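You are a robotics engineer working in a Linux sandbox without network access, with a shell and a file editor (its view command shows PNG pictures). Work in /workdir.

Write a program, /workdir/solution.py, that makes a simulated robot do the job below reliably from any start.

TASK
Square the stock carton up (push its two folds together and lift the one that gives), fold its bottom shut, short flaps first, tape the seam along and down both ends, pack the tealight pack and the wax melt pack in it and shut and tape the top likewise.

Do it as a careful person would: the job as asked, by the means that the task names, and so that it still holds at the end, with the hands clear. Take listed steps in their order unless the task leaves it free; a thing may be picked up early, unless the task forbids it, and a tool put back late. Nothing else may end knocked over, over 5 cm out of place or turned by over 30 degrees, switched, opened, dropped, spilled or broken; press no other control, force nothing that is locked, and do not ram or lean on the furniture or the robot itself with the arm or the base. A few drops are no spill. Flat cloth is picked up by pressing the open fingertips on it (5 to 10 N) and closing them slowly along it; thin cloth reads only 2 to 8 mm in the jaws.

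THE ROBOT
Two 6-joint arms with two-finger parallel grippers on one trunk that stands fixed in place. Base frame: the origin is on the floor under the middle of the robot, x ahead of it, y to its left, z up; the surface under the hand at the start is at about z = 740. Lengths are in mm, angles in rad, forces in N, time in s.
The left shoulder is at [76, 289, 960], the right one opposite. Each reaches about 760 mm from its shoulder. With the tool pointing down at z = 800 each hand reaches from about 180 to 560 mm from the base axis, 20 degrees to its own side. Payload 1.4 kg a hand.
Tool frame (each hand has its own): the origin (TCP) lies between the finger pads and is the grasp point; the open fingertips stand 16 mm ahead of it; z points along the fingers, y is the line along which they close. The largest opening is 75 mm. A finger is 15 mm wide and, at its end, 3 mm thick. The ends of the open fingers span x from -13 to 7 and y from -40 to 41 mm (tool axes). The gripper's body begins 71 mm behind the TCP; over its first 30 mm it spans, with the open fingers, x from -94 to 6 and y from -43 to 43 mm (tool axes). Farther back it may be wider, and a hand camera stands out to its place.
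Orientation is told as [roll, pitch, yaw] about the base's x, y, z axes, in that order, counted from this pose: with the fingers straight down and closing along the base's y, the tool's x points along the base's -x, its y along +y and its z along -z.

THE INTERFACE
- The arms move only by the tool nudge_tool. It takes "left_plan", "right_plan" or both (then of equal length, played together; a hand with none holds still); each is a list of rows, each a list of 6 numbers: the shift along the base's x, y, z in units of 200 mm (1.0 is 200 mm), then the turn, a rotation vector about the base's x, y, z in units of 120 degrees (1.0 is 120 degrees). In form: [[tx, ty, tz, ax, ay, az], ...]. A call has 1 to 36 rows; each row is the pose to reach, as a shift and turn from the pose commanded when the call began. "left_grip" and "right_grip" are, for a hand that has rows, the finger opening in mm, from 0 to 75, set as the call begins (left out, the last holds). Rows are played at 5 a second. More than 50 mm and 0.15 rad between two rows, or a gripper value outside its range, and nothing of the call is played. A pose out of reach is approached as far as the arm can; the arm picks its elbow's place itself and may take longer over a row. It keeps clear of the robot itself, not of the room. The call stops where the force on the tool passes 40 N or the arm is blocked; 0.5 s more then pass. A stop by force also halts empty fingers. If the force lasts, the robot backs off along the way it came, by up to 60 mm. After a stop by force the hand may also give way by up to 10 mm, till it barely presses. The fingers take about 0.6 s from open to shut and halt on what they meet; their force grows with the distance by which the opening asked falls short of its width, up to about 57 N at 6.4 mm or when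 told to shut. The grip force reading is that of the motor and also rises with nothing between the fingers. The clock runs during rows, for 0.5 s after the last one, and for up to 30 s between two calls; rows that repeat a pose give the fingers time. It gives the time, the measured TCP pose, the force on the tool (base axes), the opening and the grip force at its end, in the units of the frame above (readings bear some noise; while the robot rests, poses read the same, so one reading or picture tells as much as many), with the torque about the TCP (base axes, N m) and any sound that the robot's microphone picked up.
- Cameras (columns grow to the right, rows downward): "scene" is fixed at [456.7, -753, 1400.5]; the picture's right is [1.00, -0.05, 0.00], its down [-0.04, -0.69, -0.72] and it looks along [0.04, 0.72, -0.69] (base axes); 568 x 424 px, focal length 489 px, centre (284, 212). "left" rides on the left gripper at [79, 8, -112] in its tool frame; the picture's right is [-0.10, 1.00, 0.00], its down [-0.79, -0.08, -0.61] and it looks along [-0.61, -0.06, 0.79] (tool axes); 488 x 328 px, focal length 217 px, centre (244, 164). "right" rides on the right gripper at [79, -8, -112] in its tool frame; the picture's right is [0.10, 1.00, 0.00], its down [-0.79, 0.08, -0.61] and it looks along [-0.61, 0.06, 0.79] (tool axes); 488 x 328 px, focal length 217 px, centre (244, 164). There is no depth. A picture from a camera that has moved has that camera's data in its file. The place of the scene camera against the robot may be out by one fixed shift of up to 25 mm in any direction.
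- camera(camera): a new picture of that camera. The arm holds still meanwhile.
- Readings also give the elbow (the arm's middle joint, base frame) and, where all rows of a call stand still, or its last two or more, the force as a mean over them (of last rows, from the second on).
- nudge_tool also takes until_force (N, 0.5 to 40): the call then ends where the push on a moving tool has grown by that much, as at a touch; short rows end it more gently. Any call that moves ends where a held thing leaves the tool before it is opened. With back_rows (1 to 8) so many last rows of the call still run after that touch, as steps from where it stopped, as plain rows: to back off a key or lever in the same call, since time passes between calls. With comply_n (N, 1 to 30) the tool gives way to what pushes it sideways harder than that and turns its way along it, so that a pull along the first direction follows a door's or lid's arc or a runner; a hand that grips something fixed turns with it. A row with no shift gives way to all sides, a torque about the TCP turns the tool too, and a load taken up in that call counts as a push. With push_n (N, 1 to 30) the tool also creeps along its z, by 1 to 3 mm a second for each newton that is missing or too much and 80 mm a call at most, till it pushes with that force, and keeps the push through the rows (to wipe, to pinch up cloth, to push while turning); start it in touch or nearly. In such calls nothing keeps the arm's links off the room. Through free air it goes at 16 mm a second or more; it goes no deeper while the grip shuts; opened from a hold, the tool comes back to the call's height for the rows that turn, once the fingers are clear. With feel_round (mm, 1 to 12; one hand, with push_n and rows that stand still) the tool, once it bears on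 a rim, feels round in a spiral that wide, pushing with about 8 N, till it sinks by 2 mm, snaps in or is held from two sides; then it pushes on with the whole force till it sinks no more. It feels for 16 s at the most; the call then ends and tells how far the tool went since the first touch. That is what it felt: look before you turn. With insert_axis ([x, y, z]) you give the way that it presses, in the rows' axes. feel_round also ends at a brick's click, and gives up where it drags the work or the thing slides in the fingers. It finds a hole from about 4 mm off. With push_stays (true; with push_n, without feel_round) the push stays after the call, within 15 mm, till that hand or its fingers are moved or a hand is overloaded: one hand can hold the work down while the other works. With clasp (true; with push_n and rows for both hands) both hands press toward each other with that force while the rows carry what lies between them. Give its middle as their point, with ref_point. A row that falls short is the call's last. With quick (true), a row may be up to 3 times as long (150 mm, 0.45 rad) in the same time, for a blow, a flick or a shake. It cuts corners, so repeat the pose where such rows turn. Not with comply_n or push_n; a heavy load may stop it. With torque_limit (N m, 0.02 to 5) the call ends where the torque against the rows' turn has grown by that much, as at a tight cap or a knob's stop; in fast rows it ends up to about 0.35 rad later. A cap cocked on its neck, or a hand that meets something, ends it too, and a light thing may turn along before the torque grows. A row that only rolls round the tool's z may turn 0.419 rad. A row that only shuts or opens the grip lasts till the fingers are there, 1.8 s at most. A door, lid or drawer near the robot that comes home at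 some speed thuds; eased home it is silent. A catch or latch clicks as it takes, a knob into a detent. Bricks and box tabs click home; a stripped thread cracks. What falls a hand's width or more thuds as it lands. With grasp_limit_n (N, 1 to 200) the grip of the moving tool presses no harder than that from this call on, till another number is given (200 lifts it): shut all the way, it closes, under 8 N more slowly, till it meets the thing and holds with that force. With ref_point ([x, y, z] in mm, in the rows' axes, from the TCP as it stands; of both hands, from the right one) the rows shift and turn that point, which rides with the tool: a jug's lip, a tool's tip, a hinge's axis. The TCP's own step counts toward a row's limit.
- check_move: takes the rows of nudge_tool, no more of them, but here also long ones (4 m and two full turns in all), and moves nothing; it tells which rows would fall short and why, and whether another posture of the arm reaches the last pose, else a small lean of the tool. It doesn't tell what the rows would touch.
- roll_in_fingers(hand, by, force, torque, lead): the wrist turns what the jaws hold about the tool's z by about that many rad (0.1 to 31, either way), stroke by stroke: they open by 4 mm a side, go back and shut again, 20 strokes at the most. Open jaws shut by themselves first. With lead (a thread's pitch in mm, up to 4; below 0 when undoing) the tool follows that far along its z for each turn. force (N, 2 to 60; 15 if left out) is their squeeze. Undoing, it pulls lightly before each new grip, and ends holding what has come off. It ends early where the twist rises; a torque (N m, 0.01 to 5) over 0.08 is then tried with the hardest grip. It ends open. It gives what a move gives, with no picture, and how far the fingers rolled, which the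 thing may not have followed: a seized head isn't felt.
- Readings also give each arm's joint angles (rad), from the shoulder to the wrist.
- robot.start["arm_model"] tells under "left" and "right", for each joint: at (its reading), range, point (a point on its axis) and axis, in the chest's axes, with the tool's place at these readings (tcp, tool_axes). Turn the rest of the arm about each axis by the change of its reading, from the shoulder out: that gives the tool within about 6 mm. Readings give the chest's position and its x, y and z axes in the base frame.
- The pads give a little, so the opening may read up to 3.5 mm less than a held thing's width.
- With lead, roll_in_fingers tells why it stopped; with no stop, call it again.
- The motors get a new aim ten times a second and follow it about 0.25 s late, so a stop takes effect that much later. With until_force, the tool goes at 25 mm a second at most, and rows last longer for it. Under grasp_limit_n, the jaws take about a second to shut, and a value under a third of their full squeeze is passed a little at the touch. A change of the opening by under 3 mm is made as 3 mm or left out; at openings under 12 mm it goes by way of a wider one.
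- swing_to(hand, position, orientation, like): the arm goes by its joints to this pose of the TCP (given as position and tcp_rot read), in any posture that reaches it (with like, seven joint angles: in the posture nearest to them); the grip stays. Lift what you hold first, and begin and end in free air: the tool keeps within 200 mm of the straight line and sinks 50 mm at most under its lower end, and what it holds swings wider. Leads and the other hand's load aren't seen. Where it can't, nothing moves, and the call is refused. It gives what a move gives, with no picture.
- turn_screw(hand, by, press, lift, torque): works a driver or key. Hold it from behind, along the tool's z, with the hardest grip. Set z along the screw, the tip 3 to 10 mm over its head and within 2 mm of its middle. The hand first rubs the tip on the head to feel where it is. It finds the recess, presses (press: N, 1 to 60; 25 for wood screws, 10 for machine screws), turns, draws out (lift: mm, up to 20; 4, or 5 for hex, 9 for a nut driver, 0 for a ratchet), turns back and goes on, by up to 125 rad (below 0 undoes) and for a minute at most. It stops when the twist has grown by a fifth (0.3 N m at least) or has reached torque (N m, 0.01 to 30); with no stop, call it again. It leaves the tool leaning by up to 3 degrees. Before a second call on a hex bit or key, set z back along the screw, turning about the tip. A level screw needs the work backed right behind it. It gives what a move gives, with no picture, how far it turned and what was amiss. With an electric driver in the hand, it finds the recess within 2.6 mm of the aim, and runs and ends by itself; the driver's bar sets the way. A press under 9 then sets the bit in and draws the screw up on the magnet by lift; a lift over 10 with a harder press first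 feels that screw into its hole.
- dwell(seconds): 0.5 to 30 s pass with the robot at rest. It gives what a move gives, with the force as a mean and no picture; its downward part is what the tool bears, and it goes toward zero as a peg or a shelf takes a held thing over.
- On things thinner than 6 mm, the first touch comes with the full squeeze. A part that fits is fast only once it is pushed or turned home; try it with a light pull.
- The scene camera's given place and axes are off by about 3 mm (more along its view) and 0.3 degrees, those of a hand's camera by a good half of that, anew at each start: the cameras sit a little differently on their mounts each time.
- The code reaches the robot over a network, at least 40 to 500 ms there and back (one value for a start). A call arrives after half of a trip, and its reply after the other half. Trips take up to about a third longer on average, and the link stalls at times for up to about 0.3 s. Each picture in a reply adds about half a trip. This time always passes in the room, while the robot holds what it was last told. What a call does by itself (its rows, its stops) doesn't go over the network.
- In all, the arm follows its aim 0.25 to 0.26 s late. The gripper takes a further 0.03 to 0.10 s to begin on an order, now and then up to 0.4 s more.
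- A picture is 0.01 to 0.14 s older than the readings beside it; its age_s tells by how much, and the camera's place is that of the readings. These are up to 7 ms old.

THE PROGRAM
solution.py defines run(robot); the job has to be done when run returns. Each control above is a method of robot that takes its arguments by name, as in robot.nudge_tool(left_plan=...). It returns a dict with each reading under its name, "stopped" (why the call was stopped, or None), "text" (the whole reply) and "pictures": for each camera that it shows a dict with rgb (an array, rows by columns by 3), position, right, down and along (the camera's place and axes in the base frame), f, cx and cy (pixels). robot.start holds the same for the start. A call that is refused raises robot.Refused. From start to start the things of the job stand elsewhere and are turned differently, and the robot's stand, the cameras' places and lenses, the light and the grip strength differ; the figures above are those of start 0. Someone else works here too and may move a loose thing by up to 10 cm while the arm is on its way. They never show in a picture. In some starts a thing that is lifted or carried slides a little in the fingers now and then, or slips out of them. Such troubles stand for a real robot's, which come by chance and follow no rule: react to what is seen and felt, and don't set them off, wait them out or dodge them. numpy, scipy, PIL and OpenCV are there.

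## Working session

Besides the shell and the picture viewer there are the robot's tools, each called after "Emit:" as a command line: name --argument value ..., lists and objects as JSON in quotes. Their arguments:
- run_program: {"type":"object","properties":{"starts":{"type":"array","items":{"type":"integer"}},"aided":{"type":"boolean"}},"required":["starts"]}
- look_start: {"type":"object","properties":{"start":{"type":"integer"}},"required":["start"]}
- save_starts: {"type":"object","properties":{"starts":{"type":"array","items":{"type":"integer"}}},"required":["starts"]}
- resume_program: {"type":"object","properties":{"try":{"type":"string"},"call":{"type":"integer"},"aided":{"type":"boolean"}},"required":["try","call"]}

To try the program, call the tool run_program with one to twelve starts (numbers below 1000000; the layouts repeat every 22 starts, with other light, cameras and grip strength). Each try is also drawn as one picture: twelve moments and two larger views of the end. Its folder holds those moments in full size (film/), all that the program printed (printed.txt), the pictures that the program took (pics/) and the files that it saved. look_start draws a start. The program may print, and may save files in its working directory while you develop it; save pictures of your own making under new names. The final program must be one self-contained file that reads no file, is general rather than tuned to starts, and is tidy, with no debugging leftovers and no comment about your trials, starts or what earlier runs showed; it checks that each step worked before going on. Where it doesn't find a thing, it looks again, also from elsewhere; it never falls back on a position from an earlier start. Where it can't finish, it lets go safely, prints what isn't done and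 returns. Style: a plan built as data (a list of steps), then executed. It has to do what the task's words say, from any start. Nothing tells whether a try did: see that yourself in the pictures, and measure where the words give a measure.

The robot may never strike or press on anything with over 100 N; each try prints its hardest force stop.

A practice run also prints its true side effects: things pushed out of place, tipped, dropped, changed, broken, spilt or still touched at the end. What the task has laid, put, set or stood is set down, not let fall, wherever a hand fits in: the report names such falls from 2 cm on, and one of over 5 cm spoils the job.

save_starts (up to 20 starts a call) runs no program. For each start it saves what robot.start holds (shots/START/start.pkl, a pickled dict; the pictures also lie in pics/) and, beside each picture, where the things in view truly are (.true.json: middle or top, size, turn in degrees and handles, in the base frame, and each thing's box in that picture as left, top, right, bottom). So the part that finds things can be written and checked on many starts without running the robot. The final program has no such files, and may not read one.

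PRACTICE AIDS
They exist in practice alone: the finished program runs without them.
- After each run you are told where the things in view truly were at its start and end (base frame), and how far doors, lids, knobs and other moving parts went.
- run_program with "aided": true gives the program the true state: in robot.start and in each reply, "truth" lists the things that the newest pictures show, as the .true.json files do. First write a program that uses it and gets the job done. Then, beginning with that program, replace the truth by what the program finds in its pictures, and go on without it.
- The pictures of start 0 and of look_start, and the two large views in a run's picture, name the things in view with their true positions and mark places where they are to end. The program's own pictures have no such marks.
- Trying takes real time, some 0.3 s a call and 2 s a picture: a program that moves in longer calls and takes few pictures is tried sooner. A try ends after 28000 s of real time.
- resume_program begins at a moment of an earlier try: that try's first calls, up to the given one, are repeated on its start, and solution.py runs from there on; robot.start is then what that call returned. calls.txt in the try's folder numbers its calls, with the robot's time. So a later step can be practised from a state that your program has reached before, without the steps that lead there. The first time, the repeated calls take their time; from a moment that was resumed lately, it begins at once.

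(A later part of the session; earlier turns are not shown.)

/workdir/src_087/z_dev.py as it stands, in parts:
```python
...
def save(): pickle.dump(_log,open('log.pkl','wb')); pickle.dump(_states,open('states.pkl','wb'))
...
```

View /workdir/runs/089_start270/film.png

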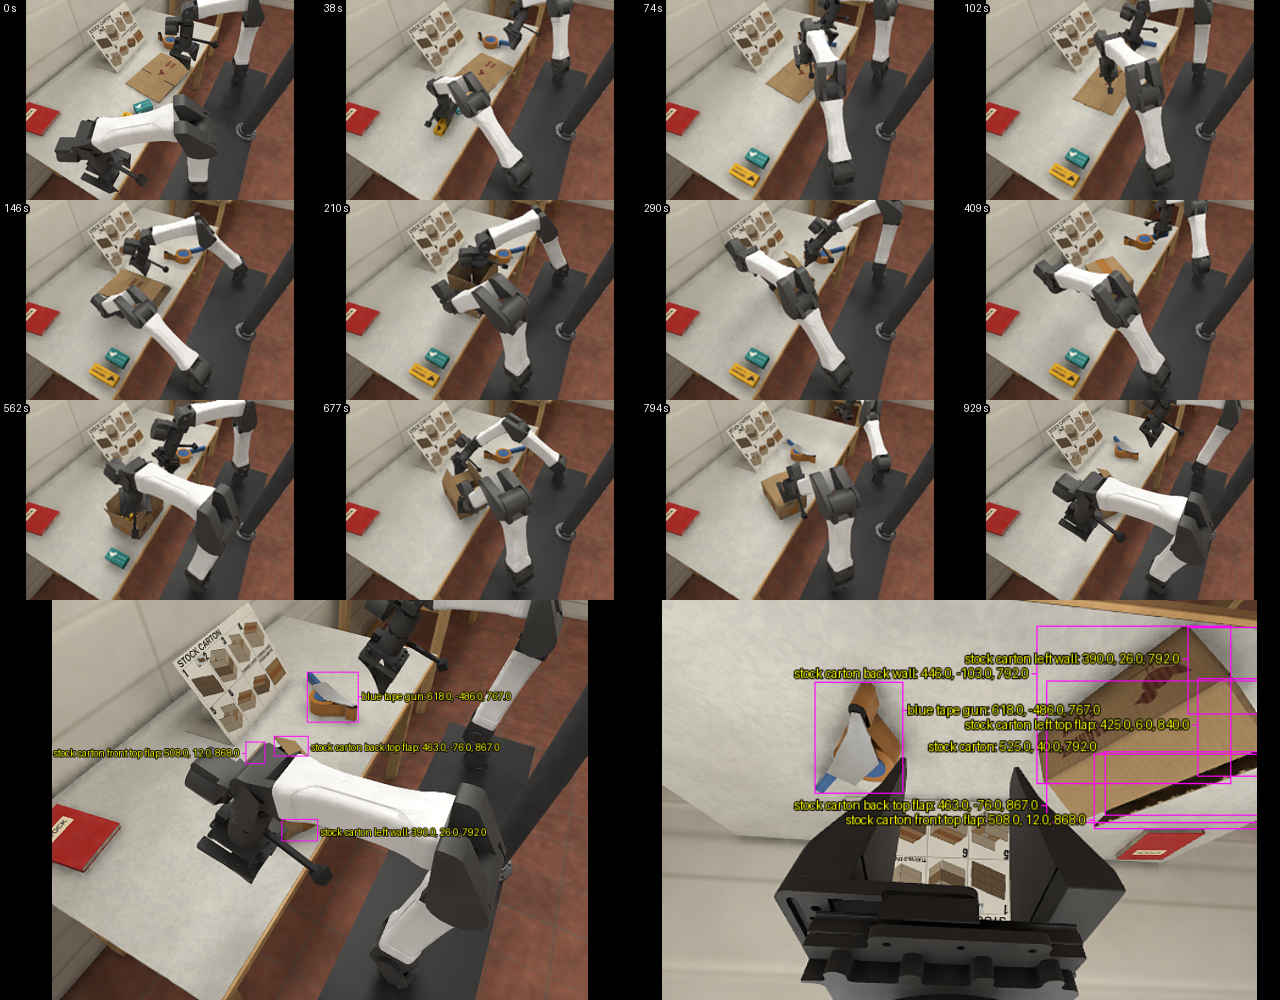

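```bash
cd /workdir && for s in $(seq 267 278); do echo "== $s: $(cat runs/089_start$s/printed.txt | head -5)"; done; tail -n 70 runs/089_start270/calls.txt | cut -c1-220; ls runs/089_start270/pics | tail -40
```

```text
== 267: 
== 268: 
== 269: 
== 270: Could not tape the top: stopped in row 27 (right hand): the held thing left the tool; the commanded pose is now the measured one
Could not tape the top: the tape gun is not to be seen
Could not tape the top: the tape gun is not to be seen
Could not tape the top: the tape gun is not to be seen
Not done: tape the top; put the tape gun back
== 271: 
== 272: 
== 273: 
== 274: 
== 275: 
== 276: 
== 277: 
== 278: 
373 773.2 s nudge_tool
374 773.4 s camera
375 778.5 s nudge_tool
376 778.8 s camera
377 782.0 s nudge_tool
378 782.2 s camera
379 785.6 s nudge_tool
380 785.8 s camera
381 790.3 s nudge_tool
382 790.5 s camera
383 794.2 s nudge_tool
384 796.1 s nudge_tool
385 798.5 s nudge_tool
386 800.5 s nudge_tool
387 804.9 s nudge_tool
388 805.1 s camera
389 805.5 s camera
390 807.6 s nudge_tool
391 807.9 s camera
392 810.4 s nudge_tool
393 815.3 s nudge_tool
394 822.2 s nudge_tool
395 822.4 s camera
396 827.6 s nudge_tool
397 827.9 s camera
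398 831.0 s nudge_tool
399 831.2 s camera
400 834.7 s nudge_tool
401 834.9 s camera
402 839.4 s nudge_tool
403 839.6 s camera
404 843.3 s nudge_tool
405 845.2 s nudge_tool
406 847.4 s nudge_tool
407 849.4 s nudge_tool
408 853.9 s nudge_tool
409 854.2 s camera
410 854.5 s camera
411 856.9 s nudge_tool
412 857.1 s camera
413 859.5 s nudge_tool
414 864.5 s nudge_tool
415 871.5 s nudge_tool
416 871.7 s camera
417 876.9 s nudge_tool
418 877.1 s camera
419 880.2 s nudge_tool
420 880.4 s camera
421 883.9 s nudge_tool
422 884.1 s camera
423 888.6 s nudge_tool
424 888.8 s camera
425 892.4 s nudge_tool
426 894.4 s nudge_tool
427 896.5 s nudge_tool
428 898.8 s nudge_tool
429 903.3 s nudge_tool
430 903.6 s camera
431 903.9 s camera
432 908.1 s nudge_tool
433 908.4 s camera
434 911.5 s nudge_tool
435 911.8 s camera
436 914.9 s nudge_tool
437 915.1 s camera
438 918.6 s nudge_tool
439 918.8 s camera
440 923.3 s nudge_tool
441 923.5 s camera
442 929.2 s nudge_tool
447_right.json
447_right.png
449_right.json
449_right.png
451_right.json
451_right.png
453_right.json
453_right.png
456_right.json
456_right.png
462_left.json
462_left.png
463_right.json
463_right.png
465_left.json
465_left.png
469_right.json
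469_right.png
471_right.json
471_right.png
473_right.json
473_right.png
476_right.json
476_right.png
478_right.json
478_right.png
484_left.json
484_left.png
485_right.json
485_right.png
487_right.json
487_right.png
489_right.json
489_right.png
491_right.json
491_right.png
493_right.json
493_right.png
495_right.json
495_right.png
```

```bash
cd /workdir && ls runs/089_start267/film; cat mont.py; python3 - <<'E'
from PIL import Image
ims=[]
for s in [267,268,269,271,272,273,274,275,276,277,278]:
    im=Image.open(f'runs/089_start{s}/film.png').convert('RGB')
    ims.append(im.crop((52,600,588,1000)))
W=Image.new('RGB',(536*3,400*4),'white')
for i,m in enumerate(ims): W.paste(m,((i%3)*536,(i//3)*400))
W.save('v/a.png')
E
```

```text
00_0s.png
01_40s.png
02_74s.png
03_102s.png
04_147s.png
05_212s.png
06_292s.png
07_407s.png
08_560s.png
09_663s.png
10_781s.png
11_890s.png
import sys
from PIL import Image, ImageDraw
def mont(fs,out,cols=2,scale=1.0):
    ims=[Image.open(f).convert('RGB') for f in fs]
    ims=[i.resize((int(i.width*scale),int(i.height*scale)),Image.LANCZOS) for i in ims]
    w=max(i.width for i in ims);h=max(i.height for i in ims)
    W=Image.new('RGB',(w*cols,h*((len(ims)+cols-1)//cols)))
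    for j,(im,f) in enumerate(zip(ims,fs)):
        ImageDraw.Draw(im).text((2,2),f.split('/')[-1],fill=(0,255,0)); W.paste(im,((j%cols)*w,(j//cols)*h))
    W.save(out)
if __name__=='__main__': mont(sys.argv[4:],sys.argv[1],int(sys.argv[2]),float(sys.argv[3]))
```

View /workdir/v/a.png

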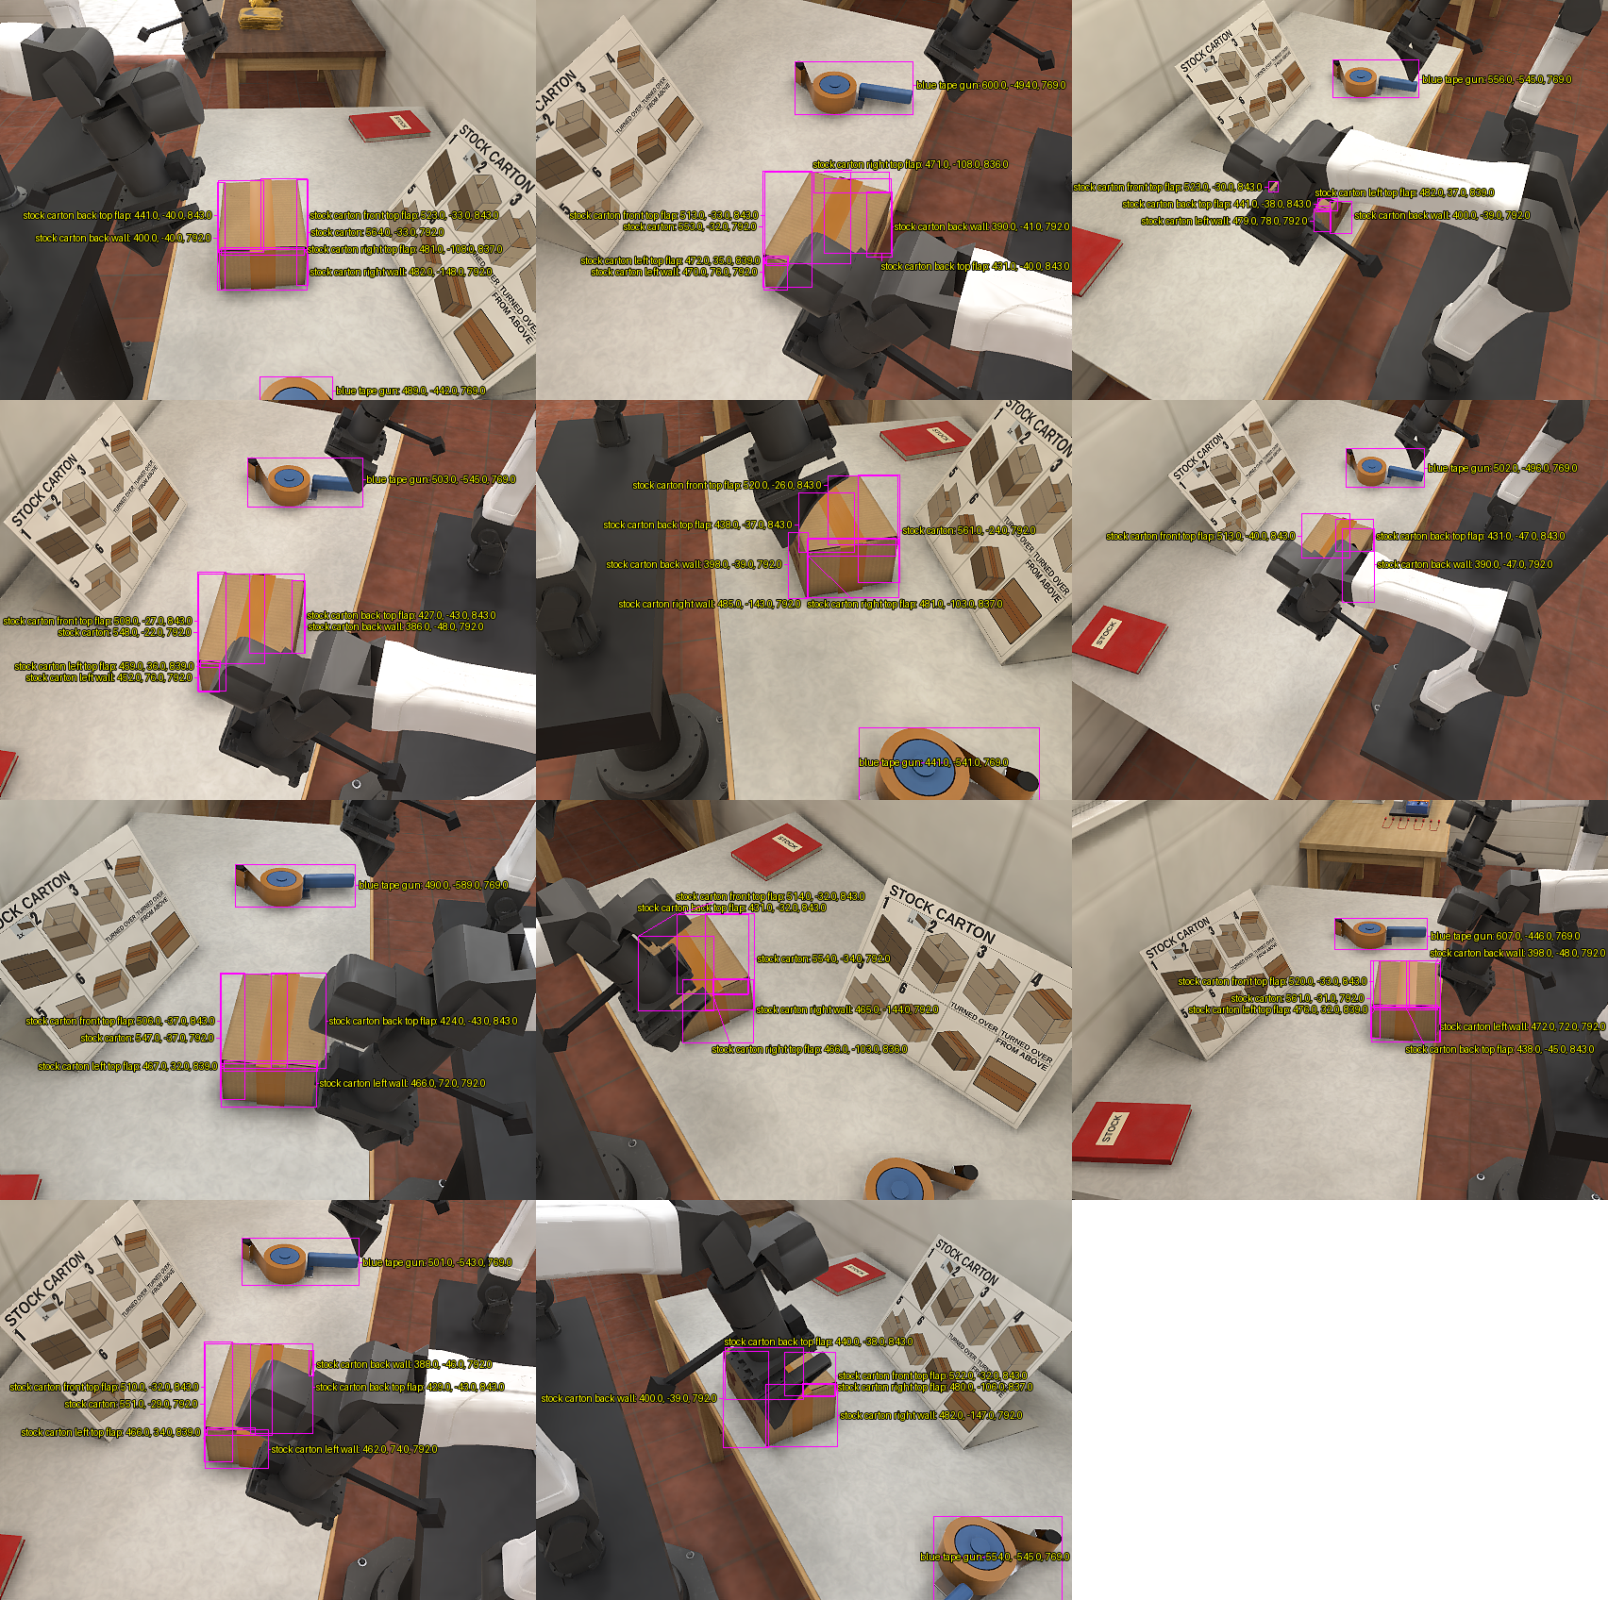

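```bash
cd /workdir && cat src/h_tape.py && cat src/i_plan.py
```

```text
    # ------------------------------------------------------------ taping

    def hold_down(self):
        arms, carton = self.arms, self.carton
        arms.travel({LEFT: over_seam(carton, 70, 100)}, grip=75)
        self.confirm_carton(LEFT)
        arms.go({LEFT: [over_seam(carton, 70, 50), over_seam(carton, 70, 22, 3)]}, step=15)
        require(arms.tip(LEFT)[2] > carton.top[2] + 14 or max(carton.flaps[2:]) > 65, "the long flaps don't carry the fingers")
        arms.go({LEFT: over_seam(carton, 70, 0, HOLD_DOWN)}, step=8, hold=2, grip=45)
        require(arms.tip(LEFT)[2] < carton.top[2] + 14, "the flaps don't go down")

    def draw_tape(self):
        """Rolls one strip up the right end, along the seam and down the left end, and cuts it there.

        The left hand keeps the flaps down and the carton in its place.
        """
        arms, carton = self.arms, self.carton
        axes = np.column_stack([carton.along, carton.away, Z])
        origin, trim = carton.top.copy(), np.zeros(3)
        wall, deck, leg = END_WALL + ROLLER_RADIUS, ROLLER_RADIUS, -54
        in_air, on_top, on_wall = vec(1, 1, 1), vec(1, 0, 0), vec(0, 0, 1)

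        def aim(along, height, lean, push=0.0, press=0.0):
            gun = gun_standing(origin + axes @ (vec(along, 0, height) + trim), carton.along, lean)
            return bearing_gun(slipped(gun, -self.slip), 0, axes @ vec(push, 0, -press))

        def roll(free, *stops, step=10, left=None):
            """Takes the roller through the stops and trims what it then lacks in the free directions."""
            arms.go({RIGHT: [aim(*stop) for stop in stops], **({LEFT: left} if left else {})}, step=step, turn=0.08)
            p, R = slipped(gun_in_hand(arms.pose(RIGHT)), self.slip)
            at = axes.T @ (p + R @ ROLLER - origin)
            trim[:] += 0.6 * np.clip(vec(stops[-1][0], 0, stops[-1][1]) - at, -10, 10) * free
            return at

        def along_top(*places):
            return [roll(on_top, (along, deck, np.interp(along, (-100, -25, 100), (0, 10, 52)), 0, TOP_PRESS))
                    for along in places][-1]

        def along_end(side, lean, *heights):
            """Rolls along an end wall; while the tape isn't heard to run, again, harder and a little to either side."""
            arms.heard, middle = "", trim[1]
            for height in heights[1:]:
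                roll(on_wall, (side * wall, height, lean, -side * WALL_PRESS))
            for aside in (10, -10):
                if "rip" not in arms.heard:
                    trim[1] = middle + aside
                    roll(0, *[(side * wall, height, lean, -side * 2) for height in heights[::-1]])
                    roll(on_wall, *[(side * wall, height, lean, -side * MOST_WALL_PRESS) for height in heights])
            trim[1] = middle

        roll(in_air, (-150, 0, -8), step=25)
        roll(in_air, (-142, leg, -8), step=15)
        at = roll(on_wall, (-wall, leg, -8), (-wall, leg, -8, WALL_PRESS),
                  left=[arms.aim[LEFT], over_seam(carton, 70, 0, HOLD_DOWN, -5)])
        require(abs(at[0] + wall) < 38, "the roller doesn't meet the carton's end")
        origin += (at[0] + wall - 4) * carton.along
        along_end(-1, -8, leg, -32, -10)
        roll(0, (-wall, -8, -8, 1), (-wall, 10, -8), (-116, 21, -5), (-103, 19, -2), left=over_seam(carton, 70, 0, HOLD_DOWN))
        at = along_top(-100)
        require(abs(at[2] - deck) < 16, "the roller doesn't get on top")
        origin[2] += at[2] - deck + 2
        along_top(-75, -50, -25)

        arms.go({LEFT: [over_seam(carton, 70, 0, 3), over_seam(carton, 85, 28)]}, step=15)
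        arms.go({LEFT: [beside_seam(carton, 60, 50, aside=80), beside_seam(carton, 32, 25)]}, grip=0)
        arms.go({LEFT: beside_seam(carton, 32, 0, 3)}, step=10, hold=1)
        arms.go({LEFT: beside_seam(carton, 32, 0, HOLD_DOWN)}, step=10)
        origin += 6 * carton.along
        along_top(0, 28, 55, 80)
        for _ in range(3):
            along_top(100)
            roll(0, (104, deck, 53, 0, 2), (118, 11, 54), (130, 0, 55), (131, -20, 55))
            at = roll(on_wall, (wall - 3, -20, 55), (wall, -22, 55, -WALL_PRESS),
                      left=[arms.aim[LEFT], beside_seam(carton, 32, 0, HOLD_DOWN, 4)])
            if at[2] < -4:
                break
            origin += 10 * carton.along - 4 * Z
            trim[2] = 0
        else:
            raise Trouble("the roller doesn't get round the corner")
        along_end(1, 55, -22, -38, leg)
        arms.heard = ""
        for lean in (46, 39, 32, 25):
            roll(on_wall, (wall, leg, lean, -4.5))
            if "snap" in arms.heard:
                break
        roll(0, (wall + 8, leg, lean), (155, leg, lean), (168, -20, 25), (168, 45, 12),
             left=beside_seam(carton, 32, 0, HOLD_DOWN), step=15)
        arms.go({LEFT: [beside_seam(carton, 32, 0, 2), beside_seam(carton, 32, 40), beside_seam(carton, 85, 80, aside=110)]},
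                step=15)

    def is_taped(self, x, y):
        """Turns the shut carton straight and tells whether tape covers its seam and both ends."""
        self.turn_to(x, y, 0)
        return min(tape_cover(self.see_carton(), self.carton)) > 0.7

    def seal(self, x, y, yaw):
        """Tapes the carton, turned so that both arms reach along its seam, and looks the strip over."""
        if max(self.carton.flaps[2:]) > 80 and self.is_taped(x, y):
            return
        self.ready_gun()
        if min(self.carton.flaps[2:]) < FOLDED:
            self.fold_long_flaps(x, y, yaw)
        self.turn_to(x, y, yaw)
        require(min(self.carton.flaps[2:]) > FOLDED, "the long flaps stand open")
        self.hold_down()
        self.take_gun(0)
        arms, carton, lay_gun = self.arms, self.carton, self.set_down
        start = bearing_gun(gun_standing(carton.top - 170 * carton.along + 70 * Z, carton.along, -5))

        def carry_back():
            p, R = gun_in_hand(arms.pose(RIGHT))
            roller = p + R @ ROLLER - carton.top
            p = p + (np.copysign(30, roller @ carton.along) * carton.along - 25 * carton.away) * (roller[2] < 0)
            arms.go({RIGHT: [bearing_gun((p + up * Z, R)) for up in (0, max(0, 70 - roller[2]))]}, step=15)
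            arms.travel({RIGHT: start}, step=25, turn=0.1)
            self.set_down = lay_gun
            lay_gun()

        arms.travel({RIGHT: start}, step=25, turn=0.1)
        self.set_down = carry_back
        self.see_slip(0)
        require(abs(self.slip[2]) < 12, "the tape gun has sagged in the fingers")
        self.draw_tape()
        carry_back()
        self.see_carton(carton.changed(flaps=SHUT))
        require(self.is_taped(x, y), "the tape doesn't cover the seam and both ends")

    # ------------------------------------------------------------ leaving off

    def back_off(self):
        """Sets down what is held, lets go of the carton and draws the hands back."""
        arms = self.arms
        holding = [hand for hand in HANDS if self.set_down and arms.holds(hand) and arms.opening(hand) > 12]
        trouble = holding and self.attempt(self.set_down)
        for hand in set(HANDS) - set(holding):
            p, R = arms.pose(hand)
            arms.go({hand: (p, R)}, grip=min(75, arms.opening(hand) + 15), hold=2, grasp_limit_n=200)
            if p[2] < CLEAR_HEIGHT:
                arms.go({hand: [within_reach(hand, (p - 50 * R[:, 2] + up * Z, R)) for up in (10, 70)]}, step=20)
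        require(not trouble, trouble)
        self.set_down = None

    def clear_hands(self):
        self.arms.travel(each(resting))


PLAN = [
    ("find the things", Job.survey),
    ("set the packs aside", Job.set_packs_aside),
    ("slide the flat carton into place", Job.slide_flat),
    ("lay the tape gun ready", Job.ready_gun),
    ("square the carton up", Job.square_up),
    ("stand it bottom up", Job.stand_up, *FOLDING_PLACE),
    ("fold the bottom's short flaps", Job.fold_bottom_short_flaps),
    ("fold the bottom's long flaps", Job.fold_long_flaps, *BOTTOM_PLACE),
    ("tape the bottom", Job.seal, *BOTTOM_PLACE),
    ("lay the carton on its side", Job.lay_down),
    ("stand it on its bottom", Job.stand_up, *PACKING_PLACE),
    ("spread the top's short flaps", Job.spread_short_flaps),
    ("pack the tealight pack", Job.put_in, "tealight", 37),
    ("pack the wax melt pack", Job.put_in, "wax melt", -29),
    ("fold the top's short flaps", Job.fold_top_short_flaps),
    ("fold the top's long flaps", Job.fold_long_flaps, *TOP_PLACE),
    ("tape the top", Job.seal, *TOP_PLACE),
    ("put the tape gun back", Job.return_gun),
]
ATTEMPTS = 4


def carry_out(job, name, step, *arguments):
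    """Tries a step till it has worked, and tells whether it did.

    After each failure it sees how things stand, and will push flaps a little harder.
    """
    for failures in range(ATTEMPTS):
        job.effort = 1 + 0.12 * failures
        trouble = job.attempt(step, job, *arguments)
        if trouble is None:
            return True
        print(f"Could not {name}: {trouble}")
        if all(job.attempt(job.back_off) for _ in range(ATTEMPTS)):
            return False
        if job.carton is not None:
            job.attempt(job.see_carton)
    job.attempt(job.return_gun)
    return False


def run(robot):
    job = Job(robot)
    for index, entry in enumerate(PLAN):
        if not carry_out(job, *entry):
            print("Not done:", "; ".join(name for name, *_ in PLAN[index:]))
            break
    if job.set_down is None:
        job.attempt(job.clear_hands)
```

```bash
cd /workdir && wc src/*.py && grep -n -i "gun" src/a_geo.py src/b_see.py src/c_things.py src/d_arms.py src/e_poses.py src/f_job.py src/g_carton.py | cut -c1-200
```

```text
  187   958  6162 src/a_geo.py
  184  1351 10191 src/b_see.py
  218  1315  9780 src/c_things.py
  150   876  7372 src/d_arms.py
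  146  1024  6759 src/e_poses.py
  274  1596 14234 src/f_job.py
  330  2180 19533 src/g_carton.py
  146   869  7571 src/h_tape.py
   52   223  1962 src/i_plan.py
   14    98  1079 src/y_truth.py
  133   597  8040 src/z_dev.py
 1834 11087 92683 total
src/c_things.py:181:# The tape gun lies on its side: x runs from the handle to the roller, z across the tape.
src/c_things.py:182:GUN_MIDDLE, GUN_WEIGHT, HANDLE_WIDTH = TABLE + 29, 3.9, 20.0
src/c_things.py:184:GUN_GRIP, GUN_MASS = vec(-55, -17, -7), vec(15, -17, -7)
src/c_things.py:191:def gun_lying(values):
src/c_things.py:192:    return vec(*values[:2], GUN_MIDDLE), rot(Z, values[2])
src/c_things.py:195:def slipped(gun, slip):
src/c_things.py:196:    """The gun after it has slid along its x and z and sagged about the fingers."""
src/c_things.py:197:    p, R = gun
src/c_things.py:198:    return swung((p + R @ vec(slip[0], 0, slip[1]), R), p + R @ GUN_GRIP, rot(R[:, 1], slip[2]))
src/c_things.py:201:def gun_model(values):
src/c_things.py:202:    return gun_parts(gun_lying(values))
src/c_things.py:205:def gun_parts(gun):
src/c_things.py:206:    p, R = gun
src/c_things.py:211:def gun_shows_blue(views, values):
src/c_things.py:212:    """Whether the handle and the roll's core are seen where a gun lying there would have them."""
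src/c_things.py:217:    p, R = gun_lying(values)
src/e_poses.py:79:    """The shut left hand on the far long flap, clear of the gun's way."""
src/e_poses.py:124:def holding_gun(gun, lean=0):
src/e_poses.py:125:    """The hand on the gun's handle: leaning, to shift it, or upright with the camera over the roll, to tape."""
src/e_poses.py:126:    p, R = gun
src/e_poses.py:127:    return p + R @ GUN_GRIP, tool(sin(lean) * R[:, 0] - cos(lean) * R[:, 2], R[:, 0] * (-1 if lean else 1))
src/e_poses.py:130:def bearing_gun(gun, lean=0, force=np.zeros(3)):
src/e_poses.py:131:    """The aim that holds the gun there and presses its roller on with a force."""
src/e_poses.py:132:    p, R = gun
src/e_poses.py:133:    return pushing(RIGHT, holding_gun(gun, lean), force, p + R @ ROLLER, GUN_WEIGHT, p + R @ GUN_MASS)
src/e_poses.py:136:def gun_standing(roller, along, lean):
src/e_poses.py:137:    """The gun on its roller, its handle up and leaning the way that it travels."""
src/e_poses.py:143:def gun_in_hand(pose, lean=0):
src/e_poses.py:144:    grip = holding_gun((np.zeros(3), np.eye(3)), lean)
src/f_job.py:27:        self.carton = self.gun = self.gun_home = self.edge = self.set_down = None
src/f_job.py:67:        self.gun = None
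src/f_job.py:68:        require(self.find_gun(views), "the tape gun is not to be seen")
src/f_job.py:71:            return flat.model(v[:8]) + tealight.model(v[8:11]) + wax.model(v[11:14]) + gun_model(v[14:17])
src/f_job.py:74:        guess, spread = np.r_[flat.values, tealight.values, wax.values, self.gun], vec(9, 9, 3, *firm, *[9, 9, 3] * 3)
src/f_job.py:78:        tealight.values, wax.values, self.gun = values[8:17].reshape(3, 3)
src/f_job.py:79:        self.gun_home = None
src/f_job.py:200:    # ------------------------------------------------------------ the tape gun
src/f_job.py:202:    def find_gun(self, views):
src/f_job.py:203:        values, agreement = locate(views, gun_model, [None] * 3 if self.gun is None else self.gun, vec(30, 30, 15), 360, 15)
src/f_job.py:204:        found = agreement > 0.55 and gun_shows_blue(views, values)
src/f_job.py:206:            self.gun = values
src/f_job.py:209:    def see_gun(self):
src/f_job.py:212:            views += self.watch(gun_lying(self.gun)[0], offset, [RIGHT])
src/f_job.py:213:            if self.find_gun(views):
src/f_job.py:215:        raise Trouble("the tape gun is not to be seen")
src/f_job.py:217:    def take_gun(self, lean):
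src/f_job.py:220:            before = self.gun
src/f_job.py:221:            arms.travel({RIGHT: within_reach(RIGHT, raised(holding_gun(gun_lying(before), lean), 100))}, grip=60, hold=1)
src/f_job.py:222:            if not self.find_gun(arms.look(RIGHT)):
src/f_job.py:223:                self.see_gun()
src/f_job.py:224:            elif norm(self.gun[:2] - before[:2]) < 15:
src/f_job.py:227:            raise Trouble("the tape gun doesn't stay put")
src/f_job.py:228:        place, gun = self.gun, gun_lying(self.gun)
src/f_job.py:229:        pose = holding_gun(gun, lean)
src/f_job.py:230:        require(room(RIGHT, pose) > 0, "the tape gun can't be taken where it lies")
src/f_job.py:234:        self.set_down = lambda: self.lay_gun(place, lean)
src/f_job.py:235:        require(abs(arms.opening(RIGHT) - HANDLE_WIDTH) < 5, "the tape gun is not in the fingers")
src/f_job.py:236:        arms.go({RIGHT: bearing_gun(raised(gun, 35 if lean else 90), lean)}, step=15)
src/f_job.py:239:        """Sees how far the gun has slid and sagged in the fingers."""
src/f_job.py:241:        held = gun_in_hand(views[0].pose, lean)
src/f_job.py:242:        fits = [fit(views, lambda slip: gun_parts(slipped(held, slip)), vec(0, 0, sag), vec(6, 4, 10)) for sag in (0, 14, 28)]
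src/f_job.py:246:    def lay_gun(self, place, lean):
src/f_job.py:247:        self.arms.travel({RIGHT: bearing_gun(raised(gun_lying(place), 50 if lean else 110), lean)}, step=30)
src/f_job.py:250:        gun = slipped(gun_lying(place), -self.slip * (abs(self.slip[2]) > 6))
src/f_job.py:251:        self.arms.go({RIGHT: [bearing_gun(raised(gun, 12), lean), raised(holding_gun(gun, lean), -2)]}, step=12, hold=1)
src/f_job.py:253:        self.gun, self.set_down = np.array(place), None
src/f_job.py:254:        self.arms.go({RIGHT: within_reach(RIGHT, raised(holding_gun(gun, lean), 100))})
src/f_job.py:255:        if not self.find_gun(self.arms.look(RIGHT)):
src/f_job.py:256:            self.see_gun()
src/f_job.py:258:    def shift_gun(self, place):
src/f_job.py:259:        if displacement(self.gun, place) > 25:
src/f_job.py:260:            ends = gun_lying(self.gun), gun_lying(place)
src/f_job.py:261:            lean = next((a for a in (20, 30) if room(RIGHT, *(raised(holding_gun(g, a), 40) for g in ends)) > 0.15), 40)
src/f_job.py:262:            self.take_gun(lean)
src/f_job.py:263:            if self.gun_home is None:
src/f_job.py:264:                self.gun_home = self.gun
src/f_job.py:265:            self.lay_gun(place, lean)
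src/f_job.py:266:            require(displacement(self.gun, place) < 35, "the tape gun is not where it was laid")
src/f_job.py:268:    def ready_gun(self):
src/f_job.py:269:        """Turns the gun so that the hand can take it the way round that taping needs."""
src/f_job.py:270:        self.shift_gun(vec(max(420, self.edge + 80), -500, 50))
src/f_job.py:272:    def return_gun(self):
src/f_job.py:273:        if self.gun_home is not None:
src/f_job.py:274:            self.shift_gun(self.gun_home)
```

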